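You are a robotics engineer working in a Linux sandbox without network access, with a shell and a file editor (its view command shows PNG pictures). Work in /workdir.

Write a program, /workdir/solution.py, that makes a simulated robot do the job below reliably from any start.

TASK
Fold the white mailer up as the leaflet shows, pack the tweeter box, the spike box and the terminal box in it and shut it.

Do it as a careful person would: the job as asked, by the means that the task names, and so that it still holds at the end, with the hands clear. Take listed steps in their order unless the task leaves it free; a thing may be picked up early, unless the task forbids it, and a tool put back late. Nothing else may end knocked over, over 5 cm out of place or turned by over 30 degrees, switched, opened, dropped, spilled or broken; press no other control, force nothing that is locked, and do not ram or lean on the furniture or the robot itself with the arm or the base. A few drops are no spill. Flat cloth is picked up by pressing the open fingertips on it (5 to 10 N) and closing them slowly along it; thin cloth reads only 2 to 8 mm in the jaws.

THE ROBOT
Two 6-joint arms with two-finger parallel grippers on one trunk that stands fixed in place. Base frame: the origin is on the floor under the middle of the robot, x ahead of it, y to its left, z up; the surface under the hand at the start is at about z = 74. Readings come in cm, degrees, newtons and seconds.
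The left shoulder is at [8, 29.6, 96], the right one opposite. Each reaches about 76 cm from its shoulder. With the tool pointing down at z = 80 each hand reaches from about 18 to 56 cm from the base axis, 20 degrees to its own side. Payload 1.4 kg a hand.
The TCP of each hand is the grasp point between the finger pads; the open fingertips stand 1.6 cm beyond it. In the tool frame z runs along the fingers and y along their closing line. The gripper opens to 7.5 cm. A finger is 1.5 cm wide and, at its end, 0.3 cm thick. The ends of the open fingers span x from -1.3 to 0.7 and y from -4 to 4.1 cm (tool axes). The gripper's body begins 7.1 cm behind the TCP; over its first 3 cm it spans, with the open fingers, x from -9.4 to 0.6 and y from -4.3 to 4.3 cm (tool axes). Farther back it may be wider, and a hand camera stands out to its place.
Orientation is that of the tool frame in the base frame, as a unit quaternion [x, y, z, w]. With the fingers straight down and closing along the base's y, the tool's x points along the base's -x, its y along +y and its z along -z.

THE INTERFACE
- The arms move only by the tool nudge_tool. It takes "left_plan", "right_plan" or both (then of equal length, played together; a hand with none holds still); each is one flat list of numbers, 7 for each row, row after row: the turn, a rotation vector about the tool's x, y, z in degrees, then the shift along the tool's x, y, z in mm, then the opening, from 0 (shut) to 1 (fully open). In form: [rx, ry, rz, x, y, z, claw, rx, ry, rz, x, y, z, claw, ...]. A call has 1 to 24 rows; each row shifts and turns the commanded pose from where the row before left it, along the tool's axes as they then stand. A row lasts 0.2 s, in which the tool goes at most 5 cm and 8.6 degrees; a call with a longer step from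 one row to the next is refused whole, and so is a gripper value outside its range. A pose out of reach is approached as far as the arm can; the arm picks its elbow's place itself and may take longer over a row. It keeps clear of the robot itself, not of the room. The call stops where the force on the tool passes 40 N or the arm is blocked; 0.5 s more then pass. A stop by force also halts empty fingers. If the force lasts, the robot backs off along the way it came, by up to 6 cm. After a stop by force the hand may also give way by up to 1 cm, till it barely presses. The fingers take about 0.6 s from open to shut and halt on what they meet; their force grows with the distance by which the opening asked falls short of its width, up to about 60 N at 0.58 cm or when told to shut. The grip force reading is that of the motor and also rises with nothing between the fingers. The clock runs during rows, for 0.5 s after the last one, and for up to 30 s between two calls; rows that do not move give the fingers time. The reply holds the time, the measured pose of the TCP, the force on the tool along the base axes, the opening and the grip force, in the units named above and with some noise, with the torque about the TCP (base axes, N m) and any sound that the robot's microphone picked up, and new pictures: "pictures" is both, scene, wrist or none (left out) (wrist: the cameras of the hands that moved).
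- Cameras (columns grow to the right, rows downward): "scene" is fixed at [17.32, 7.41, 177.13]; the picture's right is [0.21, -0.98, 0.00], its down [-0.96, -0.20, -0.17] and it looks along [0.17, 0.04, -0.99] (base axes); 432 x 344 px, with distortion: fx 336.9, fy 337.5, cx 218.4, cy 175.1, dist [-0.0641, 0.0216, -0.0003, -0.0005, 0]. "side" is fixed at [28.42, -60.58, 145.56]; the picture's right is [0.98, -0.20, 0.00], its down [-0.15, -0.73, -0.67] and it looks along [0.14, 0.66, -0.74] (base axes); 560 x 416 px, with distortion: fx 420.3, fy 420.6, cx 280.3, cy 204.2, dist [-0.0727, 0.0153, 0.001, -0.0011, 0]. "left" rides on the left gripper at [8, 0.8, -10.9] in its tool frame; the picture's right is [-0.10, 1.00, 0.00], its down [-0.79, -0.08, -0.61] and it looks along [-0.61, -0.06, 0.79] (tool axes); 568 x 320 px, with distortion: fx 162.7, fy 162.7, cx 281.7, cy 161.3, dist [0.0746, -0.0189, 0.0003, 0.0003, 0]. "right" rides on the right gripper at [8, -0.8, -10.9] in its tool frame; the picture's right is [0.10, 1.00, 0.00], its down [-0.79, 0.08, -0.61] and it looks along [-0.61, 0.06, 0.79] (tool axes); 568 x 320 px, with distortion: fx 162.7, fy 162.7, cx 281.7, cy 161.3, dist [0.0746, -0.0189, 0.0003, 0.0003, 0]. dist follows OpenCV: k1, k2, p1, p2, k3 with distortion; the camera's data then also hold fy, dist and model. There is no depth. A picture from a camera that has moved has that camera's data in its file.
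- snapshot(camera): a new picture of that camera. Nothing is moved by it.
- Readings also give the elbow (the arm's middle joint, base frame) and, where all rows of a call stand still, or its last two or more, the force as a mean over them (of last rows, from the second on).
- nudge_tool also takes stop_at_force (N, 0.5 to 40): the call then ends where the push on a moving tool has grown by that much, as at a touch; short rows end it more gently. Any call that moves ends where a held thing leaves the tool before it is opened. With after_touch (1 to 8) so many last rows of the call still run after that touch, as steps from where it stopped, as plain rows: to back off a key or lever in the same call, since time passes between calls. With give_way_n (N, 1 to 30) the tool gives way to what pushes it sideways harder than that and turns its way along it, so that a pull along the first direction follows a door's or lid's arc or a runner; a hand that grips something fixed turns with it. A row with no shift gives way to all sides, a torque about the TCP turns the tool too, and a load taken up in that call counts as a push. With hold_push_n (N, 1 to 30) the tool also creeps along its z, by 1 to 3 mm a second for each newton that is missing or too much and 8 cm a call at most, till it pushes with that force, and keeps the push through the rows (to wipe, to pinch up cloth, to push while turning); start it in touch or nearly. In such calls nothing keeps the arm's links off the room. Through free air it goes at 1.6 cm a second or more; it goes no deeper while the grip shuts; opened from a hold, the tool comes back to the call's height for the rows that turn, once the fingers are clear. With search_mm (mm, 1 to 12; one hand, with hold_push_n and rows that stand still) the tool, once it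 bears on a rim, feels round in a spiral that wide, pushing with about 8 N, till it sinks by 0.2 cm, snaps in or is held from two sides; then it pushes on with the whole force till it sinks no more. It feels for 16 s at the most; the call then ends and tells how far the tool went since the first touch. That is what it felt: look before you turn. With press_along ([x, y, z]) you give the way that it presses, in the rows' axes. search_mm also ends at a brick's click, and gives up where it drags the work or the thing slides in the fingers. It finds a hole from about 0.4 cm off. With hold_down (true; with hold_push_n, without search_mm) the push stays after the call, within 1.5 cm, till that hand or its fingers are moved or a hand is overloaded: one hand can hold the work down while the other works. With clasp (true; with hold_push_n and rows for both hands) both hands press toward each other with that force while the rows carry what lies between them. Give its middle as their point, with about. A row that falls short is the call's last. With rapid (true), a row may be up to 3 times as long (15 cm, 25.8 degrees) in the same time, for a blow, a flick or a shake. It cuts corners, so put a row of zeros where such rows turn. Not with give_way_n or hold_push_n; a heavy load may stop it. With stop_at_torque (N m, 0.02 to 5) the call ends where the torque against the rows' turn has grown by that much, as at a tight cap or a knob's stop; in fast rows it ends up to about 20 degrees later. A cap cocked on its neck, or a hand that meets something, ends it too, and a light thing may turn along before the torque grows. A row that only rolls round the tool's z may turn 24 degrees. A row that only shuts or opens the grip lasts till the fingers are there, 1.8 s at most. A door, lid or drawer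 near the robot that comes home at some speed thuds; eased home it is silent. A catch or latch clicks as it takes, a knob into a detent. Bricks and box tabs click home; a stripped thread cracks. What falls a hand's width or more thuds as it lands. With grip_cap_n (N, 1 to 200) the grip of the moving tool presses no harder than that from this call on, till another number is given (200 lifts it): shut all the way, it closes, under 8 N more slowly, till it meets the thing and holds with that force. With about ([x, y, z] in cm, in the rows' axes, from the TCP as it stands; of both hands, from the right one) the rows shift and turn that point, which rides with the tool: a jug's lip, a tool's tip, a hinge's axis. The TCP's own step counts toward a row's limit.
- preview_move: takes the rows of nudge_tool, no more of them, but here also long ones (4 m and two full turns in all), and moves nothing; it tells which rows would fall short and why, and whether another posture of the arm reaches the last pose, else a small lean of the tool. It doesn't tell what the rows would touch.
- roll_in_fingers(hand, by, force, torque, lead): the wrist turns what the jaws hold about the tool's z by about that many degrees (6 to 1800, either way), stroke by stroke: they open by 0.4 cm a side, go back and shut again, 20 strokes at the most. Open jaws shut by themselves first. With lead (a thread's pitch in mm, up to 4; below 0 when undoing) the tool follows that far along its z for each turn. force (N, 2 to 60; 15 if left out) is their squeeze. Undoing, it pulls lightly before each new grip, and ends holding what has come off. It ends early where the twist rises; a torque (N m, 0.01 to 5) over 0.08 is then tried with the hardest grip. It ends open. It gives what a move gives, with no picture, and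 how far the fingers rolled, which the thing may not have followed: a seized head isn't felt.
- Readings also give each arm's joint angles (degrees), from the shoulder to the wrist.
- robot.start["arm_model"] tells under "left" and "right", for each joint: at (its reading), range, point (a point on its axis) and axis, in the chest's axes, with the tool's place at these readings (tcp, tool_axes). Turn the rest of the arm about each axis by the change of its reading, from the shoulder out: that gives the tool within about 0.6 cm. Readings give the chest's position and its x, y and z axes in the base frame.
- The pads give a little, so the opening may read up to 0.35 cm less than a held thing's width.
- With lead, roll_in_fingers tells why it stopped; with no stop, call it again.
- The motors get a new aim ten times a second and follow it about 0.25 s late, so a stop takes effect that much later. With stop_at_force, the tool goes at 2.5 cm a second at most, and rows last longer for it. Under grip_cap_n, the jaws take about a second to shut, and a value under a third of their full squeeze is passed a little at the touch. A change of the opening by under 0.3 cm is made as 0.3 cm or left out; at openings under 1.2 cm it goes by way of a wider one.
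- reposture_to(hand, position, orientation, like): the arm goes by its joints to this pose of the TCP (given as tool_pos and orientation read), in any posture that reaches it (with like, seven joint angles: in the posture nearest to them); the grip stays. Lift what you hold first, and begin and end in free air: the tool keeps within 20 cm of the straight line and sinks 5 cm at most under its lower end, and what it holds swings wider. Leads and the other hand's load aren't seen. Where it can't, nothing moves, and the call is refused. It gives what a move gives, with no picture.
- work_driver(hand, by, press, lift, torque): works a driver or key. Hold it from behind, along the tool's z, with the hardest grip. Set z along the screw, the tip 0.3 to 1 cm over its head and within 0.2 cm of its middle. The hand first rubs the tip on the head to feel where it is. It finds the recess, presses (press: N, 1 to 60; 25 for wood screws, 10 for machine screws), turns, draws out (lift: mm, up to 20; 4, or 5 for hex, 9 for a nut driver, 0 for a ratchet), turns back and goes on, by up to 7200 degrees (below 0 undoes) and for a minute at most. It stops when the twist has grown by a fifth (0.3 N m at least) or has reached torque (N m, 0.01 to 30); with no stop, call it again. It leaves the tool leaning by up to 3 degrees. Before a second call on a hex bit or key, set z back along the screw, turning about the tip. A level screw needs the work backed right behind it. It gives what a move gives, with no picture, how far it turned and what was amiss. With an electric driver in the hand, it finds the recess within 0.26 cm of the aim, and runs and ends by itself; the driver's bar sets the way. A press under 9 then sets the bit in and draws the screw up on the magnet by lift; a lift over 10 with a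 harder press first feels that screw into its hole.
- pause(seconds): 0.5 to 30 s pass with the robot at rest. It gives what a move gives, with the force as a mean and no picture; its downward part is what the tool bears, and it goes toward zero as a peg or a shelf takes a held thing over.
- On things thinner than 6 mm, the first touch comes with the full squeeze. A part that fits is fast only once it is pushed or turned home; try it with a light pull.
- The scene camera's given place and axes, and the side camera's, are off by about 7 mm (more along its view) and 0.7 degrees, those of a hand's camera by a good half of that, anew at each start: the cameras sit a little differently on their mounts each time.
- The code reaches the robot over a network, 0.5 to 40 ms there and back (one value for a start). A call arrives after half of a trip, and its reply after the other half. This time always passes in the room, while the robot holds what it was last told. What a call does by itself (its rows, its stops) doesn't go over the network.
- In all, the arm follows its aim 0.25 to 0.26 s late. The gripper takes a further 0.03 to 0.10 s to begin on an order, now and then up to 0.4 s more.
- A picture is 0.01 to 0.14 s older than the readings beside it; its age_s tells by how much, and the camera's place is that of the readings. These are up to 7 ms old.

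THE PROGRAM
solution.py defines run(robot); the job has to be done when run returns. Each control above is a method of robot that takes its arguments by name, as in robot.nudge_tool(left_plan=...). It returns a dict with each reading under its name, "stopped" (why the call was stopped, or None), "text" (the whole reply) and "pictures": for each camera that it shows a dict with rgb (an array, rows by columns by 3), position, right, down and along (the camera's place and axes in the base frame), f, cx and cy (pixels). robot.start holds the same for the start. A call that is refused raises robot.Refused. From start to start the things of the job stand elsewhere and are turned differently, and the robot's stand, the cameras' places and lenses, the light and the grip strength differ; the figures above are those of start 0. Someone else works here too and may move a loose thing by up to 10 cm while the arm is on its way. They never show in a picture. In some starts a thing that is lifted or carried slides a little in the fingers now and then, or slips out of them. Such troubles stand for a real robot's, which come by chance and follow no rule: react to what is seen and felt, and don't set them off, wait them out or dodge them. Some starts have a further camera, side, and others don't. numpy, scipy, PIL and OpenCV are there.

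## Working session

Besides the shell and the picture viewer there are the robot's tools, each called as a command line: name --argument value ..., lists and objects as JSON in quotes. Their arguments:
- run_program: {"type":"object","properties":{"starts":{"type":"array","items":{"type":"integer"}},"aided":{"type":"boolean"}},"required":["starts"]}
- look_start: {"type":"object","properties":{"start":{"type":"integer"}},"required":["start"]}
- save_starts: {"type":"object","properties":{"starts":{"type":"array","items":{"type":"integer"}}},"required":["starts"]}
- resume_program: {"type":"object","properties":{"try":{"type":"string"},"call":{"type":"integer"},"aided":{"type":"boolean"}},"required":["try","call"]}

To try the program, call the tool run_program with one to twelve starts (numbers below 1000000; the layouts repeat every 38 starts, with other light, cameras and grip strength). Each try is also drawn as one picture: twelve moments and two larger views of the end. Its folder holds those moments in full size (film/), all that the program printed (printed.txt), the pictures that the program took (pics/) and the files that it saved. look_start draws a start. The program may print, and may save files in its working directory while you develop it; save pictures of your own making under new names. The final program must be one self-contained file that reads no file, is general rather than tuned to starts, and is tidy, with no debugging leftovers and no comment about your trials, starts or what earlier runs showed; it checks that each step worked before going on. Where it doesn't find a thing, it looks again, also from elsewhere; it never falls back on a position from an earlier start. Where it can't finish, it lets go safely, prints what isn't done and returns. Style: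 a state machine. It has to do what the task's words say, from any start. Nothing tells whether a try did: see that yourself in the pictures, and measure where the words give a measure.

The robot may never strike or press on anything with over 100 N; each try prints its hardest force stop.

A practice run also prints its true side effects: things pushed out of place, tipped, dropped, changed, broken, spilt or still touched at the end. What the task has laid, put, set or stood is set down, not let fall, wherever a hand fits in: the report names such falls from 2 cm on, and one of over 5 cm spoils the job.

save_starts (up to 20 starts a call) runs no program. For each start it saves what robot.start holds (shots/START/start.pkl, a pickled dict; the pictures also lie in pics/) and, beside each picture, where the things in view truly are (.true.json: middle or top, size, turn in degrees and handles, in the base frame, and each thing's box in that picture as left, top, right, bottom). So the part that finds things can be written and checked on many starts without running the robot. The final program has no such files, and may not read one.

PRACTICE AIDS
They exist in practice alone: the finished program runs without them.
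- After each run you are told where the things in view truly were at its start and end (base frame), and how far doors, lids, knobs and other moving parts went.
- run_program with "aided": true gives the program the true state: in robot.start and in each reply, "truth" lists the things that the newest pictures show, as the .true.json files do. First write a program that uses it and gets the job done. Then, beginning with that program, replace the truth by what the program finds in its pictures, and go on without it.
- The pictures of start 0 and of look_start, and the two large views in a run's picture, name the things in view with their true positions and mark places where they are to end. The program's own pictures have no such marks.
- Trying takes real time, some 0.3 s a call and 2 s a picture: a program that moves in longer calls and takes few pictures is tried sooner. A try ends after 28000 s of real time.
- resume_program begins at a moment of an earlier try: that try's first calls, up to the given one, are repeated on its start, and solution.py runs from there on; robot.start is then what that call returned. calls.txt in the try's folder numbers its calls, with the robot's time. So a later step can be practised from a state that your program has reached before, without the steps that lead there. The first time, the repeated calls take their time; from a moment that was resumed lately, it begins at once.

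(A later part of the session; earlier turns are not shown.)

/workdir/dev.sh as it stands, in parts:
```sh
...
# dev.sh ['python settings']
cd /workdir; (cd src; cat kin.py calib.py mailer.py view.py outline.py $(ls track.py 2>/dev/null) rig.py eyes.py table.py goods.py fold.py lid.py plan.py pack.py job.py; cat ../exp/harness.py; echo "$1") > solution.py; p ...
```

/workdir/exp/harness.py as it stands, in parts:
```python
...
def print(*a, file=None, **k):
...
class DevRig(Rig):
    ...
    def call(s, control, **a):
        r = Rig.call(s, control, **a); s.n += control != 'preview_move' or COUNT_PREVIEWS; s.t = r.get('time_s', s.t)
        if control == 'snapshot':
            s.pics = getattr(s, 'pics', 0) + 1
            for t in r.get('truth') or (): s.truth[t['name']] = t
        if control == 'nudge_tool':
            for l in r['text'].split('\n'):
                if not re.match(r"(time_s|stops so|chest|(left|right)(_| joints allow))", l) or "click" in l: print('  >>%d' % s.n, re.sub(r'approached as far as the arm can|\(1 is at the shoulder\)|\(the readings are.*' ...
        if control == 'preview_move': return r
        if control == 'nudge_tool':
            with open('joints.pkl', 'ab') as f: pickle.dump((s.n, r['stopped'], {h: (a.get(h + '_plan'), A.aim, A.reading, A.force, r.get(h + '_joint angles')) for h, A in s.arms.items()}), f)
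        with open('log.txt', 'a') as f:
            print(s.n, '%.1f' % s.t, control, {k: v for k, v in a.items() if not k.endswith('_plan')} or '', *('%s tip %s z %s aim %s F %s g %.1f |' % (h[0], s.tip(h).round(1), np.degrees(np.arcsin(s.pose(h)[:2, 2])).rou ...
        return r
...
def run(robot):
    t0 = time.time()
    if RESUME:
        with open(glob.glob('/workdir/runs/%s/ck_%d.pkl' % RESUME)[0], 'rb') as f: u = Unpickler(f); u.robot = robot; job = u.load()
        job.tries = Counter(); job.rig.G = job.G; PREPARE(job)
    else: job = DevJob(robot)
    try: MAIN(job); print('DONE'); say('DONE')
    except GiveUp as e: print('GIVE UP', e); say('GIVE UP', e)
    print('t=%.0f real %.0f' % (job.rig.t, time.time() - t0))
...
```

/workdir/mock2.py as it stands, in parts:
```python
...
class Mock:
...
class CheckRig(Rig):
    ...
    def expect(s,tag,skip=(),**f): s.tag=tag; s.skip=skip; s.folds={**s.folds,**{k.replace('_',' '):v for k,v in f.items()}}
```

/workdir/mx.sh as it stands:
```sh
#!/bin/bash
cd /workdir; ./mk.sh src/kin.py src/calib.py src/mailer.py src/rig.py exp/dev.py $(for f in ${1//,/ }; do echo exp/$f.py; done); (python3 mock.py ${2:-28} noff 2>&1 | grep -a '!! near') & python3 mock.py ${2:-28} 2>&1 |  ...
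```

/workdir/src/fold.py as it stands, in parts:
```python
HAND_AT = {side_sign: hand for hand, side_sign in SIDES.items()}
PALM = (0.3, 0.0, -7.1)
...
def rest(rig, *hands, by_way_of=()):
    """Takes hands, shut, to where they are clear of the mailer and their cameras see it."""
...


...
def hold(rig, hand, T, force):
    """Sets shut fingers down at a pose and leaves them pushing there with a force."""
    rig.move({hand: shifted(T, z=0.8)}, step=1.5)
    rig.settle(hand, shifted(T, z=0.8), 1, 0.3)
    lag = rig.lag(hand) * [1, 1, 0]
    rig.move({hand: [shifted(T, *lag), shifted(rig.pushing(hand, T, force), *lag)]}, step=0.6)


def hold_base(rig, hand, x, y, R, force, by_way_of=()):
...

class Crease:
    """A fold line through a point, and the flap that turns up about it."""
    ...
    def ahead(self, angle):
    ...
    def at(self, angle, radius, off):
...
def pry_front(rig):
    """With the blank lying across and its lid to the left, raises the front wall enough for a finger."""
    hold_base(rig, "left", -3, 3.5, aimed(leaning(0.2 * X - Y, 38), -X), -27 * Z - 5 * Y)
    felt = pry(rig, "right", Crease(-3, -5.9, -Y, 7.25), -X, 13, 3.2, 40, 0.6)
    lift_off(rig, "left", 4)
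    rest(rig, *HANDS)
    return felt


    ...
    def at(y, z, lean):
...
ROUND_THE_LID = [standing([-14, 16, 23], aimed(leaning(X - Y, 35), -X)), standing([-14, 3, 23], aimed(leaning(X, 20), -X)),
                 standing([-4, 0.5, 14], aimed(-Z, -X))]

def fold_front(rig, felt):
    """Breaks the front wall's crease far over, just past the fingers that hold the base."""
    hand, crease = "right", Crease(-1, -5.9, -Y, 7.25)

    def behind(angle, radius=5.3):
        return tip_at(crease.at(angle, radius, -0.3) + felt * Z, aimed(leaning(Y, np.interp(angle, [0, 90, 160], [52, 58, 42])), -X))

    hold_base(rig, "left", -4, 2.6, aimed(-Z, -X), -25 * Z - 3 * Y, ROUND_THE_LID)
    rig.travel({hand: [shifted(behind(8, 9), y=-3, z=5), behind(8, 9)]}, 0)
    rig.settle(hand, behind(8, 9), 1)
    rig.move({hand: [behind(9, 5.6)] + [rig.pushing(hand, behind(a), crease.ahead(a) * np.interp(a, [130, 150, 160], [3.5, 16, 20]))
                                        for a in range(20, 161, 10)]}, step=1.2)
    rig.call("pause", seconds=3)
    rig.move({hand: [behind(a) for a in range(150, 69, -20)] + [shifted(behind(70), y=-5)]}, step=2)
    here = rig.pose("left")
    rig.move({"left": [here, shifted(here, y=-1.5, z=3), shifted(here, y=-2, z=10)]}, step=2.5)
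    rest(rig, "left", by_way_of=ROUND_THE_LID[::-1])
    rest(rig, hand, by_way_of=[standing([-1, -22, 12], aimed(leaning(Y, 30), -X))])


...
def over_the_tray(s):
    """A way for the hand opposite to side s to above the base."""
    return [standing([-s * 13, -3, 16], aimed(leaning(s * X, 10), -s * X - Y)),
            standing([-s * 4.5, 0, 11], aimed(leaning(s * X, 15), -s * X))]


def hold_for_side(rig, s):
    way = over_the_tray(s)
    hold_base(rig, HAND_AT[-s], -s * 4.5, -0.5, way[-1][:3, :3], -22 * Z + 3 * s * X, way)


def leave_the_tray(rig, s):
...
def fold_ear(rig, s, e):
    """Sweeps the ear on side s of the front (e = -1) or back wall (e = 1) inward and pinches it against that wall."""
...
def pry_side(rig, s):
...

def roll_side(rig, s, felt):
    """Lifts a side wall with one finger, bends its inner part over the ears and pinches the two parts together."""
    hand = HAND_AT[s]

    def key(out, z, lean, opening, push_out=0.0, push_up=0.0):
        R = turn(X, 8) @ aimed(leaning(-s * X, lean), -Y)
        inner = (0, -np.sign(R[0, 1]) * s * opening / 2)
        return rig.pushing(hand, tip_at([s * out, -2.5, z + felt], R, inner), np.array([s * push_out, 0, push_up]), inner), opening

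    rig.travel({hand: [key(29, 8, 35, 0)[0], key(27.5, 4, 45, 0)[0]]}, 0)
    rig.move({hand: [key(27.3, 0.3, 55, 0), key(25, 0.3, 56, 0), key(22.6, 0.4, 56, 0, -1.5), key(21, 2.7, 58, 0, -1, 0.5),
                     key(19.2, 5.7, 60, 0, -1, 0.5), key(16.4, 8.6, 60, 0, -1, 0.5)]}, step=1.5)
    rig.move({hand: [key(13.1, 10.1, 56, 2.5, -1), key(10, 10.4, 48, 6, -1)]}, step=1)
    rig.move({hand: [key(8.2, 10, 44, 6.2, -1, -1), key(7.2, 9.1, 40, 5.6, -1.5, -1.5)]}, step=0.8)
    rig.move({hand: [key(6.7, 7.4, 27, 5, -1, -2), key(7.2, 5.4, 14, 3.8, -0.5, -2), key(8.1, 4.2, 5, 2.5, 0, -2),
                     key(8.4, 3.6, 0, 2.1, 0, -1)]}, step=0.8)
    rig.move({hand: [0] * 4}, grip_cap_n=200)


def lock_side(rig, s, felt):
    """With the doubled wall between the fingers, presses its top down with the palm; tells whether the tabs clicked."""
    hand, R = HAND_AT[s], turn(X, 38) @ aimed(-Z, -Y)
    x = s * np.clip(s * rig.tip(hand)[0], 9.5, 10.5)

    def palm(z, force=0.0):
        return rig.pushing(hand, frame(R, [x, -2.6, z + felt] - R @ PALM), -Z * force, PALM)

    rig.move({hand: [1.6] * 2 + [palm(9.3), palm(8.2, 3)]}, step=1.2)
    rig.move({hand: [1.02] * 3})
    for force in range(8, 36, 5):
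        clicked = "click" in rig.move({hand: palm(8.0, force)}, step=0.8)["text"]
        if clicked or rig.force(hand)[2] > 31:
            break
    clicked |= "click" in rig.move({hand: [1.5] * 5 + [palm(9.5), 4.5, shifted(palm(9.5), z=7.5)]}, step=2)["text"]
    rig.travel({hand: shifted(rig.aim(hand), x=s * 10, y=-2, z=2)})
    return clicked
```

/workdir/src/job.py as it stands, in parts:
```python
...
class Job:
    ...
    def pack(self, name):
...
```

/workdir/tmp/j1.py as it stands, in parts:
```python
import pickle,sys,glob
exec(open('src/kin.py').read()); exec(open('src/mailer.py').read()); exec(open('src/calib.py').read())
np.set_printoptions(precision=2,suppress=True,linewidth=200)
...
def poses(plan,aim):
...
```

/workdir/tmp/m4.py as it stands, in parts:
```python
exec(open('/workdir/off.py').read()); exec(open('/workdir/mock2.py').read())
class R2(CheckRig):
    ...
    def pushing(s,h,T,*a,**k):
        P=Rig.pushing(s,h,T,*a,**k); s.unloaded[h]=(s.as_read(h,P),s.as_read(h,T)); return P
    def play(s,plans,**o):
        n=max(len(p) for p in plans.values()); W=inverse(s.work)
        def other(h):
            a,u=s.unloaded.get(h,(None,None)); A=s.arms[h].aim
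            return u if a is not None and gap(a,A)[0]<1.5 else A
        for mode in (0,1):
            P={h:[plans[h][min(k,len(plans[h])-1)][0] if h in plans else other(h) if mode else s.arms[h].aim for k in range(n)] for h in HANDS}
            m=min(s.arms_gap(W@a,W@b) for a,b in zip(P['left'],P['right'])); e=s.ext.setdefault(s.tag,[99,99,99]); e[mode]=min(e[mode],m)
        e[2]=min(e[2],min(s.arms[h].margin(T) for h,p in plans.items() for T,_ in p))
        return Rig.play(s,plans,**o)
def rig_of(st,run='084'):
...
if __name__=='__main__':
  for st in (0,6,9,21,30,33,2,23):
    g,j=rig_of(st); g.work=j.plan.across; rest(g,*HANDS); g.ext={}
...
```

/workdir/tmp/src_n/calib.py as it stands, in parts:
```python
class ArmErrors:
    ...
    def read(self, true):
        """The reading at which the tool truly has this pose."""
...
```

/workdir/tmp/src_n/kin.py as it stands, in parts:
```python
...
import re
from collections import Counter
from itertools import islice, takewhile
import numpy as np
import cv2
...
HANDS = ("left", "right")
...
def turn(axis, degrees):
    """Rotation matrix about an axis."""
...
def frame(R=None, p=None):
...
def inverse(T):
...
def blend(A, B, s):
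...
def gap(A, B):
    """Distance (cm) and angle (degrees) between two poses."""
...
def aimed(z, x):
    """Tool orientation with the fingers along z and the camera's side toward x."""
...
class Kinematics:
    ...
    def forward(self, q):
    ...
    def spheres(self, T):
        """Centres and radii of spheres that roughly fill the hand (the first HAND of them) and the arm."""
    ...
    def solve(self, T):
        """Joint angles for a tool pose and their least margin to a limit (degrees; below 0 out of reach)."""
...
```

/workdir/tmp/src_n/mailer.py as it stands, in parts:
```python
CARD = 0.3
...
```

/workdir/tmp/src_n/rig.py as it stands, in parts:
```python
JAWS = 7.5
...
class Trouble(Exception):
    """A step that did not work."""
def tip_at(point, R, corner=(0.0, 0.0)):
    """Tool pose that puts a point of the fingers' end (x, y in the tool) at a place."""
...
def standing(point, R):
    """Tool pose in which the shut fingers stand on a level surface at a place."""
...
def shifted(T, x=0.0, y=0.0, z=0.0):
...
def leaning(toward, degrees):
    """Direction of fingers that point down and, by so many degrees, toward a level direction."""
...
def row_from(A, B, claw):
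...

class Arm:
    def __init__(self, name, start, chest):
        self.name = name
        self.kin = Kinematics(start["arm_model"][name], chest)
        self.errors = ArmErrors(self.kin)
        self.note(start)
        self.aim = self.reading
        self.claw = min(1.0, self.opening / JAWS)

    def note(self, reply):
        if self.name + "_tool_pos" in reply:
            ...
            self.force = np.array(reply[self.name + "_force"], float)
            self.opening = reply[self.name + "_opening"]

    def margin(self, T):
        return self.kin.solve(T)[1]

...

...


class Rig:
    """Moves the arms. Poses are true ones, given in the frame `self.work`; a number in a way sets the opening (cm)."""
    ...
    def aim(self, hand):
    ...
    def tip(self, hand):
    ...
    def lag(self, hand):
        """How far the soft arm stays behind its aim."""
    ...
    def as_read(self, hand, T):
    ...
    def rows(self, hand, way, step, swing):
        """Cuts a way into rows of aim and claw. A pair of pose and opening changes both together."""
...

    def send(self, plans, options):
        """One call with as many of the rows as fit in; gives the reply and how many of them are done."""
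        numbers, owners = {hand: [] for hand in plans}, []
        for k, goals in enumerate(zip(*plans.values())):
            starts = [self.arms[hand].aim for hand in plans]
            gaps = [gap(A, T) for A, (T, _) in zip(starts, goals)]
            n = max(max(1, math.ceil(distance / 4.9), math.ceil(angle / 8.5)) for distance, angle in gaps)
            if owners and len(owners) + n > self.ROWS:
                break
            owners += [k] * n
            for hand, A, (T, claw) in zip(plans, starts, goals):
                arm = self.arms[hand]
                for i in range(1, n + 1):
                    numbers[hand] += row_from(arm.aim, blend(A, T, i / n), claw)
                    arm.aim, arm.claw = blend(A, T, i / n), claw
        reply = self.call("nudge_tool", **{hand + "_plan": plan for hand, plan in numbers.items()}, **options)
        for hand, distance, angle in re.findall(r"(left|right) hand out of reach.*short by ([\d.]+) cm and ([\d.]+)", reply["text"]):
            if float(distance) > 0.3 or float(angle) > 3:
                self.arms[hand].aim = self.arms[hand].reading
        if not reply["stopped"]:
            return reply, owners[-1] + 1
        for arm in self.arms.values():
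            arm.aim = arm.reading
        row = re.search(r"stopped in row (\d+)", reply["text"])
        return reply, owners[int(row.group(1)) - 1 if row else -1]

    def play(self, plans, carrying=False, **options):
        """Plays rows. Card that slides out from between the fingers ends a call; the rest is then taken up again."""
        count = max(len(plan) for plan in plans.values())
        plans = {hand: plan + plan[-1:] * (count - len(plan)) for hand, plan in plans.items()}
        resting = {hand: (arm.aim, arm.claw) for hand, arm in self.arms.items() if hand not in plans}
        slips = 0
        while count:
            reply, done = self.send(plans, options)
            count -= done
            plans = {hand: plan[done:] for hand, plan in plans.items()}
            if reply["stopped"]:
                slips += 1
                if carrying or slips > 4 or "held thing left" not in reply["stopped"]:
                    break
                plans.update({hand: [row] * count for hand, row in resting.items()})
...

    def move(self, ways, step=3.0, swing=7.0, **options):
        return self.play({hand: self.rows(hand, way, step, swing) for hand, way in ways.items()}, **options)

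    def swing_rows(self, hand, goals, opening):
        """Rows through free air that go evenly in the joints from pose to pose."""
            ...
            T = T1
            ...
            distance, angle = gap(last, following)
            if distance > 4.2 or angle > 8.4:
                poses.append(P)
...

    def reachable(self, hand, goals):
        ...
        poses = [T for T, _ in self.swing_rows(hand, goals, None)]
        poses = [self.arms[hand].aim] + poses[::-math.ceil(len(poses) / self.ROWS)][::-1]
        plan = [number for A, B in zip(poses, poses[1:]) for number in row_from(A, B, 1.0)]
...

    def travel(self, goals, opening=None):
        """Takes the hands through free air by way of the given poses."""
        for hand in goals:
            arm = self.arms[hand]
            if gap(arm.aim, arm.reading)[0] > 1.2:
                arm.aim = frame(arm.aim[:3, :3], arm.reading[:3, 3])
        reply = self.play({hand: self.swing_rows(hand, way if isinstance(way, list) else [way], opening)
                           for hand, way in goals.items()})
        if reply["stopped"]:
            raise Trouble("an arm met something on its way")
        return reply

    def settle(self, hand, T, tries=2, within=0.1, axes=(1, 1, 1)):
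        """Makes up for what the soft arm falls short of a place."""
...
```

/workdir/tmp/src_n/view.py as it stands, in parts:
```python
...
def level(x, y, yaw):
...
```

```bash
cd /workdir; cat src/lid.py src/plan.py; grep -n "stopped\|stop_at\|carrying=" src/pack.py; sed -n '/^def way_down/,$p' src/pack.py
```

```text
def lid_frames(lid, tuck=0.0):
    return panel_frames({"back": 90, "lid": lid, "tuck": tuck})


def side_on(s, lean):
    """Fingers that reach in from side s along a flap's faces, in the axes of the flat blank."""
    return aimed(np.dot(cos_sin(lean), [-Y, -s * X]), s * X - Y)


def crease_tuck(rig, s, lid, top=110):
    """Takes the tuck by its faces and bends it over, pushing along the lid so that the lid itself keeps its place."""
    hand, upright = HAND_AT[s], -16

    def grip(lid_angle, tuck=0.0, back=0.0):
        return lid_frames(lid_angle, tuck)["tuck"] @ tip_at([s * (4.5 + back), 26.5, CARD / 2], side_on(s, 68))

    def bent(lid_angle, tuck, down=9.0, ahead=-1.7):
        F, T = lid_frames(lid_angle)["lid"], grip(lid_angle, tuck)
        on_crease = apply(inverse(T), apply(F, [s * 4.5, 24.66, 0]))
        return shifted(rig.pushing(hand, T, F[:3, :3] @ [0, -down, ahead], on_crease), *lag)

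    rig.travel({hand: [grip(lid, back=16), grip(lid, back=8)]}, 5)
    rig.move({hand: grip(lid)}, step=2)
    rig.settle(hand, grip(lid), 2, 0.3)
    lag = rig.lag(hand)
    rig.move({hand: [0] * 2}, grip_cap_n=200)
    rig.move({hand: [bent(lid, 0, 8, 0)] + [bent(lid + (upright - lid) * a / 60, a) for a in range(10, 61, 10)]}, step=1.5)
    rig.move({hand: [bent(upright, a) for a in range(70, 101, 10)]}, step=1.5)
    _, y, z = apply(rig.pose(hand) @ inverse(grip(0)), [0, 5.9, 18.9])
    yielded = np.clip(math.degrees(math.atan2(5.9 - y, z - 7.47)) - upright, -5, 15)
    rig.move({hand: bent(upright, top + yielded)}, step=1.5)
    rig.move({hand: [bent(upright, 90, 8, -1), bent(upright, 75, 6, -0.5), bent(upright, 63, 0, 0)]}, step=1.5)
    rig.move({hand: [3, 3, shifted(rig.aim(hand), x=s * 10)]}, step=2)
    rest(rig, hand, by_way_of=[shifted(rig.aim(hand), x=s * 8, y=-3)])


def onto_the_goods(s):
    """A way for the hand of side s under the tuck and down on the middle box."""
    def leant(lean, x, y, z):
        return standing([s * (1.2 + x), y, 2.1 + z], turn(Y, s * 8) @ aimed(leaning(Y, lean), -Y))

    return [leant(30, 16, -3.8, 7.9), leant(30, 0, -3.8, 6.7), leant(35, 0, -1.6, 3.4), leant(39.5, 0, 0.5, 0)]


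def fold_wing(rig, s, lid):
    """While the other hand holds the packed tray down, sweeps a wing round and pinches it against the lid."""
    hand, holder = HAND_AT[s], HAND_AT[-s]
    F, R = lid_frames(lid + 9)["lid"], side_on(s, 78)

    def key(out, front, back, push=0.0):
        opening = max(0, front - back)
        T = F @ tip_at([s * (9.22 + out), 18.8, CARD / 2 + front - opening / 2], R)
        return rig.pushing(hand, T, F[:3, :3] @ unit([-s * front, 0, out]) * push), opening

    *way, held = onto_the_goods(-s)
    rig.travel({holder: way}, 0)
    hold(rig, holder, held, -15 * Z)
    before = key(3.6, -4, 0)[0]
    rig.travel({hand: [shifted(before, x=s * 9, y=-8), shifted(before, x=s * 7)]}, 0)
    rig.move({hand: before}, step=2)
    rig.move({hand: [key(3.6, 0, 0, 1), key(3.3, 2.2, -1, 2), key(2.4, 3.5, -2.5, 2), key(0.8, 3.9, -3, 2), key(-1, 3.5, -3, 2),
                     key(-2.3, 2.4, -2, 2), key(-3.1, 1, -1, 1), key(-3.4, 0.1, -0.5), key(-3.4, 0.1, -0.5)]}, step=1.2, grip_cap_n=200)
    rig.call("pause", seconds=1)
    rig.move({hand: [key(-3, 1.2, -1.5), key(-2, 2.6, -2), key(1, 3, -2.5), key(9, 3, -2.5)]}, step=1.5)
    rig.move({holder: [rig.pose(holder)] + [shifted(T, z=0.6) for T in way[::-1]]}, step=2.5)
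    rest(rig, *HANDS)


def astride(s, lid, tuck, on_tuck, on_lid=None, tilt=None, opening=None):
    """Pose and opening with one fingertip on the tuck and the other on the lid, so far from their crease, or level with it."""
    F = lid_frames(lid, tuck)
    front = apply(F["tuck"], [s * 1.5, 24.66 + on_tuck, 0])
    back = None if on_lid is None else apply(F["lid"], [s * 1.5, 24.66 - on_lid, 0])
    if tilt is not None:
        across = np.array([0, *cos_sin(tilt)]) * opening
        front, back = (front, front + across) if back is None else (back - across, back)
    line = back - front
    return tip_at((front + back) / 2, turn(line, s * 15) @ aimed(np.cross(line, X), s * X), (0.3, 0)), np.linalg.norm(line)


def shut_lid(rig, s, lid, tuck):
    """Brings the lid down between two fingers that keep the tuck bent in, steers the tuck behind the front wall and presses."""
    hand, lag = HAND_AT[s], np.zeros(3)

    def follow(*keys, exactly=False):
        way = [astride(s, *key) for key in keys]
        rig.move({hand: [(shifted(T, *lag), opening) for T, opening in way]}, step=1.2)
        if exactly:
            rig.settle(hand, way[-1][0], 2, 0.25)
            lag[:] = rig.aim(hand)[:3, 3] - way[-1][0][:3, 3]

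    first = (lid, tuck, 5, None, 5, JAWS)
    above = astride(s, *first)[0]
    rig.travel({hand: [shifted(above, x=s * 14, y=-2, z=3), shifted(above, z=2.5)]}, JAWS)
    rig.settle(hand, shifted(above, z=2), 1, 0.3)
    follow(first, (lid + 6, (tuck + 103) / 2, 5, None, -2, JAWS), (lid + 9, 103, 5, None, -8, JAWS),
           (5, 105, 4.8, 2.3), (18, 105, 4.8, 3.6), (32, 105, 4.8, 5), (46, 106, 4.8, 6), exactly=True)
    follow((55, 107, 4.5, 6), (65, 103, 3.5, 6), exactly=True)
    follow((67, 100, 4, 6, 2, 6.6), (71, 100, 4, 6, -10, JAWS))
    follow((80, 90, 4, 5.7, -12, JAWS))
    home = shifted(astride(s, 90, 90, 4, 5.5, -12, JAWS)[0], *lag)
    rig.move({hand: [home, rig.pushing(hand, home, -12 * Z)]}, step=1.2)
    rig.call("pause", seconds=2)
    lift_off(rig, hand, 10)
    rest(rig, hand, by_way_of=[shifted(rig.aim(hand), x=s * 14, z=2)])


def rectangle(half, y0, y1):
    return np.array([(-half, y0, 0), (half, y0, 0), (half, y1, 0), (-half, y1, 0)], float)


def between(poses, count=8):
    return [blend(A, B, k / count) for A, B in zip(poses, poses[1:]) for k in range(count)] + poses[-1:]


class Plan:
    """Where the mailer lies for each stage: across the robot for its long walls, then facing it for all the rest."""
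    STAGES = ("turning", "walls", "sliding", "sides", "packing")

    def __init__(self, table):
        self.table = table
        self.across = max((level(x, -3, 0) for x in np.arange(np.clip(table.front + 10.5, 36, 42), 42.5)),
                          key=lambda pose: self.room(pose) - 0.1 * abs(pose[0, 3] - 40))
        self.facing = level(np.clip(table.front + 10, 40, 41.5), 0, -90)

    def room(self, pose):
        """How far, up to 3 cm, the flat blank keeps from what stands round it."""
        return min(value_at(self.table.room, apply(pose, EDGES)).min(), 3)

    def drags(self, pose):
        """The poses by way of which the flat blank is turned across, clear of what stands round it."""
        straight = between([pose, self.across], max(6, round(gap(pose, self.across)[1] / 7.5)))
        shifts = [max(np.arange(-12, 12.5), key=lambda x: self.room(shifted(T, x=x)) - 0.1 * abs(x)) for T in straight[1:-1]]
        shifts = np.r_[0, np.convolve(shifts, [0.25, 0.5, 0.25], "same"), 0]
        return [shifted(T, x=x) for T, x in zip(straight, shifts)]

    def needs(self, stage, pose):
        """The cells of the table that card and hands pass low over: in this stage, and from this stage on."""
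        k = self.STAGES.index(stage)
        across, facing = pose if k in (1, 2) else self.across, pose if k > 2 else self.facing
        cells = [blank_cells(between(self.drags(pose), 2)) if k == 0 else None,
                 blank_cells([across]) | cells_under([apply(across, rectangle(6, -22.5, 38.5))]),
                 cells_under(apply(T, r) for T in between([across, facing], 12) for r in (rectangle(25.3, -6, 6), rectangle(15.4, -8, 8))),
                 cells_under(apply(facing, r) for r in (rectangle(26.5, -14.5, 14.5), rectangle(37.5, -3.5, 6.7))),
                 cells_under([apply(facing, rectangle(17, -14, 20))])]
        return cells[k], np.any(cells[k:], 0)


HOOKS = [(np.array([s * x, y, 0.0]), unit([-s, slant, 0])) for s in (-1, 1)
         for x, y, slant in ((15.9, -6.6, 1), (15.9, 6.6, -1), (12.2, 13.7, -0.13), (9.4, 24.9, -1))]


def squeezing(bench, poses):
    """For each hand, a way and forces by which two fingertips in opposed corners take the flat blank far along the poses."""
    def apart(pair):
        return pair[0][1, 3] > pair[1][1, 3] and bench.rig.arms_gap(*pair) > 1

    ways = {(hand, k): bench.following(hand, [apply(poses[0], seat - 3.2 * way_in)] + [apply(T, seat) for T in poses])
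            for hand in HANDS for k, (seat, way_in) in enumerate(HOOKS)}
    best, choice = 2, None
    for i, j in np.ndindex(len(HOOKS), len(HOOKS)):
        line = HOOKS[j][0] - HOOKS[i][0]
        if np.linalg.norm(line) < 18 or (opposed := min(unit(line) @ HOOKS[i][1], -unit(line) @ HOOKS[j][1])) < 0.7:
            continue
        count = len(list(takewhile(apart, zip(ways["left", i], ways["right", j]))))
        if count + opposed - 1 > best:
            best, choice = count + opposed - 1, (count, {"left": (i, unit(line)), "right": (j, -unit(line))})
    if not choice:
        raise Trouble("the hands cannot reach round the blank")
    count, hooks = choice
    return {hand: (ways[hand, k][:count], [0 * Z] + [T[:3, :3] @ (2.5 * line + HOOKS[k][1]) for T in poses])
            for hand, (k, line) in hooks.items()}


def slide_fingers(rig, ways):
    """Sets shut fingers on the table and slides them along their ways, each pushing sideways with its forces."""
    rig.travel({hand: [shifted(way[0], z=8), shifted(way[0], z=3.5)] for hand, (way, _) in ways.items()}, 0)
    aims = {hand: [shifted(rig.pushing(hand, T, force - 4 * Z), *0.15 * force - 0.4 * Z) for T, force in zip(*way)]
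            for hand, way in ways.items()}
    rig.move({hand: way[:2] for hand, way in aims.items()}, step=1)
    longest = max(gap(A, B)[0] for way in aims.values() for A, B in zip(way[1:], way[2:]))
    rig.move({hand: between(way[1:], math.ceil(longest / 1.3)) for hand, way in aims.items()}, step=4.5)
    misses = np.array([(apply(way[-1], [0, 0, TIP]) - rig.tip(hand)) * [1, 1, 0] for hand, (way, _) in ways.items()])
    if len(ways) > 1:
        line = unit(rig.tip("left") - rig.tip("right"))
        misses -= np.outer((misses - misses.mean(0)) @ line, line)
    rig.move({hand: shifted(rig.aim(hand), *np.clip(miss, -3, 3)) for hand, miss in zip(ways, misses)}, step=1)
    loose = {hand: shifted(rig.pose(hand), *-0.3 * forces[len(way) - 1]) for hand, (way, forces) in ways.items()}
    rig.move({hand: [T, shifted(T, z=7)] for hand, T in loose.items()}, step=2)
    rest(rig, *ways)
187:    rig.move({hand: shifted(T, z=0.8)}, step=1.5, carrying=True)
204:    rig.move({hand: shifted(T, z=3)}, step=2, carrying=True)
def way_down(rig, hand, T):
    """Poses by way of which a hand comes to hover above a pose; near the arm's foot they lie farther out."""
    arm = rig.arms[hand]
    out = arm.outward(T[:3, 3])
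    near = np.clip(28 - (T[:3, 3] - arm.kin.points[0]) @ out, 0, 8)
    return [shifted(T, *10 * Z + 0.8 * near * out), shifted(T, *5 * Z + 0.25 * near * out)]


def take(rig, hand, name, T):
    """Comes down on a box, grips it and lifts it; gives how far above the planned pose it was gripped."""
    rig.move({hand: [shifted(T, z=4), shifted(T, z=0.6)]}, step=1.5)
    rig.settle(hand, T, 2, 0.15)
    rig.move({hand: [0] * 2}, grip_cap_n=25)
    high = rig.pose(hand)[2, 3] - T[2, 3]
    rig.move({hand: [0 if holds(rig, hand, name) else JAWS, shifted(rig.aim(hand), z=3.5)]}, step=1.5)
    check_held(rig, hand, name)
    return high


def holds(rig, hand, name):
    return rig.arms[hand].claw == 0 and -0.7 < rig.arms[hand].opening - GOODS[name][1] < 1.2


def check_held(rig, hand, name):
    if not holds(rig, hand, name):
        raise Trouble(f"the {name} is not in the fingers")


def set_down(rig, hand, name, T, opening):
    rig.move({hand: shifted(T, z=0.8)}, step=1.5, carrying=True)
    check_held(rig, hand, name)
    rig.settle(hand, shifted(T, z=0.15), 2, 0.15)
    rig.move({hand: [opening] * 2}, grip_cap_n=200)


def beside_the_tray(s, lean=24):
    return tip_at([s * 24, -1, 6], aimed(leaning(Y, lean), -Y))


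def put_in_the_tray(rig, hand, name, lean, high):
    """Takes the held box over the side wall and sets it down in its slot, the fingers leaning away from the near wall."""
    s, (x, tilt, drop), (_, width, tall) = SIDES[hand], SLOTS[name], GOODS[name]
    z = CARD + tall - GRIP_HEIGHT + high + drop + abs(cos_sin(tilt)[1]) * width / 2
    T = tip_at([x, 0.4, z], turn(Y, -tilt) @ aimed(leaning(Y, lean), -Y))
    rig.travel({hand: [shifted(beside_the_tray(s, lean), x=-s * 7, z=5), shifted(T, y=-0.5, z=9.5)]})
    check_held(rig, hand, name)
    rig.move({hand: shifted(T, z=3)}, step=2, carrying=True)
    rig.settle(hand, shifted(T, z=2.5), 1, 0.15)
    set_down(rig, hand, name, T, width + 0.5)
    here = rig.aim(hand)
    rig.move({hand: [shifted(here, *-2 * here[:3, 2]), shifted(here, -1.5 * np.sign(tilt), -1, 10)]}, step=2)
    rest(rig, hand, by_way_of=[shifted(beside_the_tray(s), y=-2, z=8)])
```

```bash
cd /workdir; python3 - <<'E'
s=open('src/rig.py').read()
s=s.replace('''class Arm:
    def __init__(self, name, start, chest):''','''class Arm:
    FRICTION = np.array([0.22, 0.55, 0.33, 0.25, 0.3, 0.25])

    def __init__(self, name, start, chest):''')
s=s.replace('''        self.aim = self.reading
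        self.claw = min(1.0, self.opening / JAWS)
''','''        self.start_anew(False)
        self.claw = min(1.0, self.opening / JAWS)

    def start_anew(self, lost):
        """Takes the reading for the commanded pose; a lost arm knows that pose only roughly."""
        self.aim, self.command, self.lead, self.lost = self.reading, self.reading, np.zeros(6), lost

    def leading(self, T):
        """The command for a next aim, with each joint led by what its friction holds it back; and that lead."""
        q = self.kin.solve(T)[0]
        lead = np.clip(self.lead + 3 * (q - self.kin.solve(self.aim)[0]), -self.FRICTION, self.FRICTION)
        return self.kin.forward(q + lead) @ inverse(self.kin.forward(q)) @ T, lead
''')
s=s.replace('''            self.opening = reply[self.name + "_opening"]
''','''            self.opening, self.joints = reply[self.name + "_opening"], reply[self.name + "_joint angles"]
''')
a=s.index("    def send("); b=s.index("    def move(")
s=s[:a]+'''    def send(self, plans, options):
        """One call with as many of the rows as fit in; gives the reply and how many of them are done."""
        arms, numbers, owners = [self.arms[hand] for hand in plans], {hand: [] for hand in plans}, []
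        for k, goals in enumerate(zip(*plans.values())):
            commands = [arm.leading(T) for arm, (T, _) in zip(arms, goals)]
            gaps = [gap(arm.command, C) for arm, (C, _) in zip(arms, commands)]
            n = max(max(1, math.ceil(distance / 4.95), math.ceil(angle / 8.55)) for distance, angle in gaps)
            if owners and len(owners) + n > self.ROWS:
                break
            owners += [k] * n
            for arm, (T, claw), (C, lead) in zip(arms, goals, commands):
                numbers[arm.name] += [x for i in range(n) for x in row_from(blend(arm.command, C, i / n), blend(arm.command, C, (i + 1) / n), claw)]
                arm.aim, arm.command, arm.lead, arm.claw = T, C, lead, claw
        reply = self.call("nudge_tool", **{hand + "_plan": plan for hand, plan in numbers.items()}, **options)
        for hand, distance, angle in re.findall(r"(left|right) hand out of reach.*short by ([\\d.]+) cm and ([\\d.]+)", reply["text"]):
            self.arms[hand].lost = True
            if float(distance) > 0.8 or float(angle) > 4:
                self.arms[hand].start_anew(True)
        if not reply["stopped"]:
            return reply, owners[-1] + 1
        for arm in self.arms.values():
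            arm.start_anew(True)
        row = re.search(r"stopped in row (\\d+)", reply["text"])
        return reply, owners[int(row.group(1)) - 1 if row else -1]

    def play(self, plans, patience=4, **options):
        """Plays rows. Where card slides out from between the fingers, or after one jolt, the rest is taken up again."""
        count = max(len(plan) for plan in plans.values())
        plans = {hand: plan + plan[-1:] * (count - len(plan)) for hand, plan in plans.items()}
        resting = {hand: (arm.aim, arm.claw) for hand, arm in self.arms.items() if hand not in plans}
        while count:
            reply, done = self.send(plans, options)
            count -= done
            plans = {hand: plan[done:] for hand, plan in plans.items()}
            if reply["stopped"]:
                patience -= 1 if "held thing left" in reply["stopped"] else 3
                if patience < 0:
                    raise Trouble(reply["stopped"].split(";")[0])
                plans.update({hand: [row] * count for hand, row in resting.items()})
        return reply

'''+s[b:]
s=s.replace("if distance > 4.2 or angle > 8.4:","if distance > 4.2 or angle > 7.6:")
a=s.index("    def travel("); b=s.index("    def settle(")
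s=s[:a]+'''    def travel(self, goals, opening=None):
        """Takes the hands through free air by way of the given poses."""
        lost = [self.arms[hand] for hand in goals if self.arms[hand].lost]
        for arm in lost:
            arm.start_anew(True)
        self.play({hand: self.swing_rows(hand, way if isinstance(way, list) else [way], opening) for hand, way in goals.items()}, 0)
        for arm in lost:
            with suppress(self.robot.Refused):
                arm.lost = bool(self.call("reposture_to", hand=arm.name, position=arm.command[:3, 3].tolist(), like=arm.joints,
                                          orientation=Rot.from_matrix(arm.command[:3, :3]).as_quat().tolist())["stopped"])

'''+s[b:]
s=s.replace("poses = [self.arms[hand].aim] + poses[::","poses = [self.arms[hand].command] + poses[::")
open('src/rig.py','w').write(s)
s=open('src/kin.py').read()
s=s.replace("from collections import Counter\n","from collections import Counter\nfrom contextlib import suppress\n")
open('src/kin.py','w').write(s)
s=open('src/pack.py').read()
s=s.replace("carrying=True","patience=0")
open('src/pack.py','w').write(s)

s=open('src/fold.py').read()
s=s.replace('''    lag = rig.lag(hand) * [1, 1, 0]
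    rig.move({hand: [shifted(T, *lag), shifted(rig.pushing(hand, T, force), *lag)]}, step=0.6)''','''    lag = rig.lag(hand)
    rig.move({hand: [shifted(T, *lag - 0.4 * Z), shifted(rig.pushing(hand, T, force), *lag)]}, step=0.6)''')
s=s.replace('hand, crease = "right", Crease(-1, -5.9, -Y, 7.25)','hand, crease = "right", Crease(2.5, -5.9, -Y, 7.25)')
s=s.replace('hold_base(rig, "left", -4, 2.6,','hold_base(rig, "left", -5, 2.8,').replace("standing([-4, 0.5, 14], aimed(-Z, -X))","standing([-5, 0.5, 14], aimed(-Z, -X))")
s=s.replace('''            standing([-s * 4.5, 0, 11], aimed(leaning(s * X, 15), -s * X))]''','''            standing([-s * 5.5, 0, 11], aimed(leaning(s * X, 20), -s * X))]''')
s=s.replace("hold_base(rig, HAND_AT[-s], -s * 4.5, -0.5,","hold_base(rig, HAND_AT[-s], -s * 5.5, -0.5,")
a=s.index("def roll_side(")
s=s[:a]+'''def roll_side(rig, s, felt):
    """Lifts a side wall with one finger, bends its inner part over the ears and pinches the two parts together."""
    hand = HAND_AT[s]

    def key(out, z, lean, opening, push_out=0.0, push_up=0.0):
        tilt = np.interp(lean, [0, 40], [38, 8])
        R = turn(X, tilt) @ aimed(leaning(-s * X, lean), -Y)
        inner = (0, -np.sign(R[0, 1]) * s * opening / 2)
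        T = tip_at([s * out, np.interp(tilt, [8, 38], [-2.5, 1.4]), z + felt], R, inner)
        return rig.pushing(hand, T, np.array([s * push_out, 0, push_up]), inner), opening

    rig.travel({hand: [key(29, 8, 35, 0)[0], key(27.5, 4, 45, 0)[0]]}, 0)
    rig.move({hand: [key(27, 0.9, 50, 0), key(25, 0.8, 52, 0), key(23, 1.0, 54, 0, -1.5), key(21, 3, 57, 0, -1, 0.5),
                     key(19.2, 5.9, 60, 0, -1, 0.5), key(16.6, 8.6, 60, 0, -1, 0.5)]}, step=1.5)
    rig.move({hand: [key(16, 9, 60, 7, -1, 0.5), key(13.1, 10.2, 59, 7, -1), key(11, 10.6, 55, 7, -1), key(9.3, 10.5, 50, 7, -1),
                     key(7.8, 10.1, 45, 6.6, -1, -1), key(6.8, 9.2, 40, 6, -1.5, -1.5)]}, step=1)
    rig.move({hand: [key(6.4, 7.4, 27, 5.4, -1, -2), key(7, 5.4, 14, 4.1, -0.5, -2), key(7.9, 4, 5, 2.9, 0, -2),
                     key(8.4, 3, 0, 2.3, 0, -2)]}, step=0.8)
    rig.move({hand: [0] * 4}, grip_cap_n=200)


def lock_side(rig, s, felt):
    """With the doubled wall between the fingers, presses its top down with the palm; tells whether the tabs clicked."""
    hand, R = HAND_AT[s], turn(X, 38) @ aimed(-Z, -Y)
    x = s * np.clip(s * rig.tip(hand)[0], 9.5, 10.5)

    def palm(z, force=0.0):
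        return rig.pushing(hand, frame(R, [x, -2.6, z + felt] - R @ PALM), -Z * force, PALM)

    rig.move({hand: [1.6] * 2 + [palm(9.3), palm(8.2, 3)]}, step=1.2)
    rig.move({hand: [1.02] * 3})
    for force in range(8, 36, 5):
        clicked = "click" in rig.move({hand: palm(8.0, force)}, step=0.8)["text"]
        if clicked or rig.force(hand)[2] > 31:
            break
    clicked |= "click" in rig.move({hand: [1.5] * 5 + [palm(9.5), 4.5, shifted(palm(9.5), z=7.5)]}, step=2)["text"]
    rig.travel({hand: shifted(rig.aim(hand), x=s * 10, y=-2, z=2)})
    return clicked
'''
open('src/fold.py','w').write(s)
s=open('exp/harness.py').read()
s=s.replace("job.tries = Counter(); job.rig.G = job.G; PREPARE(job)","""job.tries = Counter(); job.rig.G = job.G
        for A in job.rig.arms.values():
            if not hasattr(A, 'lead'): A.command, A.lead, A.lost = A.aim, np.zeros(6), True
        PREPARE(job)""")
s=s.replace("""        if control == 'nudge_tool':
            with open('joints.pkl', 'ab') as f: pickle.dump((s.n, r['stopped'], {h: (a.get(h + '_plan'), A.aim, A.reading, A.force, r.get(h + '_joint angles')) for h, A in s.arms.items()}), f)
""","")
open('exp/harness.py','w').write(s)
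s=open('mock2.py').read()
s=s.replace("def play(s,plans,**o):","def play(s,plans,*a,**o):").replace("return Rig.play(s,plans,**o)","return Rig.play(s,plans,*a,**o)")
s=s.replace("for a,b in zip(P['left'],P['right']))","for a_,b in zip(P['left'],P['right']) for a in [a_])")
open('mock2.py','w').write(s)
s=open('tmp/m4.py').read()
s=s.replace("def play(s,plans,**o):","def play(s,plans,*aa,**o):").replace("return Rig.play(s,plans,**o)","return Rig.play(s,plans,*aa,**o)").replace("(0,6,9,21,30,33,2,23)","(0,9,23)")
open('tmp/m4.py','w').write(s)
E
python3 tmp/m4.py; cat > tmp/m5.py <<'E'
exec(open('/workdir/off.py').read()); exec(open('/workdir/mock2.py').read())
g=CheckRig(Mock(28)); g.work=level(40,0,-90); rest(g,*HANDS)
g.folds={'front':87,'back':87,'lid':-19}
for s in (1,-1):
    n=HAND_AT[s]; g.expect('ears',(n+' front ear',n+' back ear')); hold_for_side(g,s); fold_ear(g,s,-1); fold_ear(g,s,1); g.folds.update({n+' front ear':88,n+' back ear':88}); rest(g,n); leave_the_tray(g,s)
for s in (1,-1):
    n=HAND_AT[s]; g.expect('side',(n+' outer',n+' inner',n+' top')); hold_for_side(g,s); pry_side(g,s); rest(g,n); roll_side(g,s,0); lock_side(g,s,0); g.folds.update({n+' outer':90,n+' top':90,n+' inner':90}); rest(g,n); leave_the_tray(g,s)
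E
python3 tmp/m5.py
```

```text
0 pf 3.6/0.4 m29 pb 20.7/17.6 m29 fb 6.9/3.1 m21 ff -0.5/2.1 m19 sl 7.1/7.1 m20 ear1 8.2/9.1 m8 side1 5.8/4.3 m26 ear-1 8.3/9.3 m8 side-1 5.9/4.2 m26
9 pf 2.2/-0.5 m27 pb 19.2/16.2 m27 fb 6.5/2.5 m21 ff -1.9/1.0 m16 sl 6.1/6.1 m17 ear1 7.4/7.5 m8 side1 4.5/3.3 m24 ear-1 7.3/7.4 m11 side-1 3.8/2.6 m27
23 pf 2.4/-0.9 m25 pb 19.1/16.4 m26 fb 5.9/2.3 m19 ff -1.8/0.6 m7 sl 6.5/6.5 m12 ear1 7.3/7.6 m10 side1 4.6/3.2 m25 ear-1 6.9/7.7 m13 side-1 4.2/3.2 m26
  !! ears near call 8 r finger-front -0.1 r18
  !! ears near call 9 r finger-front 0.2 r0
  !! ears near call 12 r cam-right wing 0.1 r3
  !! ears near call 13 r cam-right wing -0.1 r2; r finger-back -0.1 r18
  !! ears near call 14 r finger-back 0.2 r0
  !! ears near call 25 l finger-front -0.1 r18
  !! ears near call 26 l finger-front 0.2 r0
  !! ears near call 29 l cam-left wing 0.1 r3
  !! ears near call 30 l cam-left wing -0.1 r2; l finger-back -0.1 r18
  !! ears near call 31 l finger-back 0.2 r0
  !! side near call 50 r finger-right front ear 0.4 r10; r finger-right back ear 0.4 r10
  !! side near call 51 r finger-right front ear 0.2 r0; r finger-right back ear 0.0 r0
  !! side near call 52 r finger-right front ear 0.0 r0; r finger-right back ear 0.0 r0
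  !! side near call 53 r finger-right front ear -0.1 r0; r finger-right back ear -0.1 r0
  !! side near call 54 r finger-right front ear -0.1 r0; r finger-right back ear -0.1 r0
  !! side near call 55 r finger-right front ear -0.1 r0; r finger-right back ear -0.1 r0
  !! side near call 56 r finger-right front ear -0.1 r0; r finger-right back ear -0.1 r0
  !! side near call 57 r finger-right front ear -0.1 r0; r finger-right back ear -0.1 r0
  !! side near call 58 r finger-right front ear -0.1 r0; r finger-right back ear -0.1 r0
  !! side near call 59 r finger-right front ear -0.1 r0; r finger-right back ear -0.1 r0
  !! side near call 60 r finger-right front ear 0.1 r0; r finger-right back ear 0.1 r0
  !! side near call 79 l finger-left front ear 0.4 r10; l finger-left back ear 0.4 r10
  !! side near call 80 l finger-left front ear 0.2 r0; l finger-left back ear 0.0 r0
  !! side near call 81 l finger-left front ear 0.0 r0; l finger-left back ear 0.0 r0
  !! side near call 82 l finger-left front ear -0.1 r0; l finger-left back ear -0.1 r0
  !! side near call 83 l finger-left front ear -0.1 r0; l finger-left back ear -0.1 r0
  !! side near call 84 l finger-left front ear -0.1 r0; l finger-left back ear -0.1 r0
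  !! side near call 85 l finger-left front ear -0.1 r0; l finger-left back ear -0.1 r0
  !! side near call 86 l finger-left front ear -0.1 r0; l finger-left back ear -0.1 r0
  !! side near call 87 l finger-left front ear -0.1 r0; l finger-left back ear -0.1 r0
  !! side near call 88 l finger-left front ear -0.1 r0; l finger-left back ear -0.1 r0
  !! side near call 89 l finger-left front ear 0.1 r0; l finger-left back ear 0.1 r0
```

```bash
cd /workdir; cat > tmp/m6.py <<'E'
exec(open('/workdir/tmp/m4.py').read().split("if __name__")[0])
g,j=rig_of(9); g.work=j.plan.across
def pair(L,R):
    (a,ra),(b,rb)=(g.arms[h].kin.spheres(g.as_read(h,T)) for h,T in zip(HANDS,(L,R))); D=np.linalg.norm(a[:,None]-b,axis=2)-ra[:,None]-rb; i,k=np.unravel_index(D.argmin(),D.shape); return '%.1f(%d,%d)'%(D.min(),i,k)
for hx,fx,lean,hl,cam in ((-4,-1,42,0,-X),(-5,2.5,42,0,-X),(-5,5,42,0,-X),(-5,2.5,52,0,-X),(-5,5,52,0,-X),(-7,5,52,0,-X),(-7,5,52,10,-X),(-7,7,52,0,-X),(-5,2.5,52,0,-X-.6*Y),(-5,2.5,52,0,-X+.6*Y),(-7,5,52,0,-X-.6*Y)):
    H=standing([hx,2.8,CARD],aimed(leaning(X,hl),-X)); Hc=Rig.pushing(g,'left',H,-25*Z-3*Y); c=Crease(fx,-5.9,-Y,7.25); o=[]
    for a in (110,130,150,160):
        T=tip_at(c.at(a,5.3,-.3),aimed(leaning(Y,np.interp(a,[0,90,160],[52,58,lean])),cam)); Tc=Rig.pushing(g,'right',T,c.ahead(a)*np.interp(a,[130,150,160],[3.5,16,20]))
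        o.append(pair(Hc,Tc)+'/'+pair(H,Tc))
    print(hx,fx,lean,hl,cam[:2],*o,'m%.0f'%g.arms['right'].margin(g.as_read('right',Tc)))
E
python3 tmp/m6.py
```

```text
-4 -1 42 0 [-1. -0.] 1.2(15,3)/2.4(9,0) -0.7(15,8)/1.9(7,3) -0.7(15,6)/1.3(5,6) 0.9(15,15)/1.2(15,15) m54
-5 2.5 42 0 [-1. -0.] 1.2(15,3)/2.1(5,0) -0.7(15,10)/1.9(5,0) -0.4(15,10)/1.0(5,10) 1.7(15,10)/1.9(15,17) m58
-5 5 42 0 [-1. -0.] 2.0(15,10)/2.6(5,0) 0.2(15,10)/2.4(5,0) 0.2(15,10)/1.4(5,10) 2.2(15,10)/2.4(15,16) m57
-5 2.5 52 0 [-1. -0.] 1.5(15,3)/2.3(5,0) 0.2(15,10)/2.1(5,0) 1.2(15,10)/2.5(5,10) 3.3(5,10)/4.0(5,10) m50
-5 5 52 0 [-1. -0.] 2.3(15,0)/2.7(5,0) 1.0(15,10)/2.6(5,0) 1.7(15,10)/2.8(5,10) 3.6(5,10)/4.3(5,10) m50
-7 5 52 0 [-1. -0.] 3.3(15,10)/3.7(5,0) 2.2(15,10)/3.6(5,0) 2.6(15,10)/3.6(5,10) 4.3(5,10)/4.8(5,10) m50
-7 5 52 10 [-1. -0.] 5.8(15,10)/5.0(5,0) 4.9(15,10)/5.1(5,0) 5.1(15,4)/4.7(5,10) 6.1(5,10)/5.9(5,10) m50
-7 7 52 0 [-1. -0.] 4.5(15,10)/5.0(5,0) 3.5(15,10)/5.0(5,0) 3.8(15,10)/4.7(5,10) 5.2(5,10)/5.5(15,16) m50
-5 2.5 52 0 [-1.  -0.6] 0.7(15,3)/2.1(5,0) -0.2(15,10)/2.0(15,8) -0.1(15,8)/1.5(5,8) 1.8(15,6)/2.6(5,6) m49
-5 2.5 52 0 [-1.   0.6] 2.1(15,0)/2.4(5,0) 0.9(15,10)/2.2(5,0) 2.1(15,10)/3.2(5,10) 3.8(5,10)/4.8(5,10) m51
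-7 5 52 0 [-1.  -0.6] 2.7(15,10)/3.6(5,0) 1.4(15,10)/3.4(15,10) 1.7(15,10)/2.9(5,10) 3.7(5,10)/4.0(15,16) m49
```

```bash
cd /workdir; python3 - <<'E'
s=open('src/fold.py').read()
s=s.replace('Crease(2.5, -5.9, -Y, 7.25)','Crease(4, -5.9, -Y, 7.25)').replace("[0, 90, 160], [52, 58, 42]","[0, 90, 160], [52, 58, 50]")
s=s.replace('hold_base(rig, "left", -5, 2.8, aimed(-Z, -X),','hold_base(rig, "left", -5, 2.8, aimed(leaning(X, 10), -X),').replace("standing([-5, 0.5, 14], aimed(-Z, -X))","standing([-5, 0.5, 14], aimed(leaning(X, 10), -X))")
s=s.replace("standing([-1, -22, 12]","standing([2, -22, 12]")
s=s.replace('hold_base(rig, "left", -3, 3.5, aimed(leaning(0.2 * X - Y, 38), -X)','hold_base(rig, "left", -3, 3.8, aimed(leaning(0.2 * X - Y, 38), -X)')
open('src/fold.py','w').write(s)
E
python3 tmp/m4.py; python3 tmp/m3.py | cut -c1-250
```

```text
0 pf 3.8/0.6 m29 pb 20.7/17.6 m29 fb 6.9/3.1 m21 ff 3.5/4.1 m19 sl 7.1/7.1 m20 ear1 8.2/9.1 m8 side1 5.8/4.3 m26 ear-1 8.3/9.3 m8 side-1 5.9/4.2 m26
9 pf 2.5/-0.2 m27 pb 19.2/16.2 m27 fb 6.5/2.5 m21 ff 2.2/2.9 m18 sl 6.1/6.1 m17 ear1 7.4/7.5 m8 side1 4.5/3.3 m24 ear-1 7.3/7.4 m11 side-1 3.8/2.6 m27
23 pf 2.7/-0.6 m25 pb 19.1/16.4 m26 fb 5.9/2.3 m19 ff 2.0/2.5 m20 sl 6.5/6.5 m12 ear1 7.3/7.6 m10 side1 4.6/3.2 m25 ear-1 6.9/7.7 m13 side-1 4.2/3.2 m26Traceback (most recent call last):
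  File "/workdir/tmp/m3.py", line 12, in <module>
    g=R2(Mock(28)); g.ext={}; g.work=level(ax,ay,90+90*n); rest(g,*HANDS); g.ext={}; print(n,ax,ay)
                                                           ~~~~^^^^^^^^^^
  File "src/fold.py", line 14, in rest
    rig.travel({hand: [*by_way_of, inverse(rig.work) @ mirrored(REST, hand)] for hand in hands}, 0)
    ~~~~~~~~~~^^^^^^^^^^^^^^^^^^^^^^^^^^^^^^^^^^^^^^^^^^^^^^^^^^^^^^^^^^^^^^^^^^^^^^^^^^^^^^^^^^^^^
  File "src/rig.py", line 219, in travel
    self.play({hand: self.swing_rows(hand, way if isinstance(way, list) else [way], opening) for hand, way in goals.items()}, 0)
    ~~~~~~~~~^^^^^^^^^^^^^^^^^^^^^^^^^^^^^^^^^^^^^^^^^^^^^^^^^^^^^^^^^^^^^^^^^^^^^^^^^^^^^^^^^^^^^^^^^^^^^^^^^^^^^^^^^^^^^^^^^^^
TypeError: R2.play() takes 2 positional arguments but 3 were given
```

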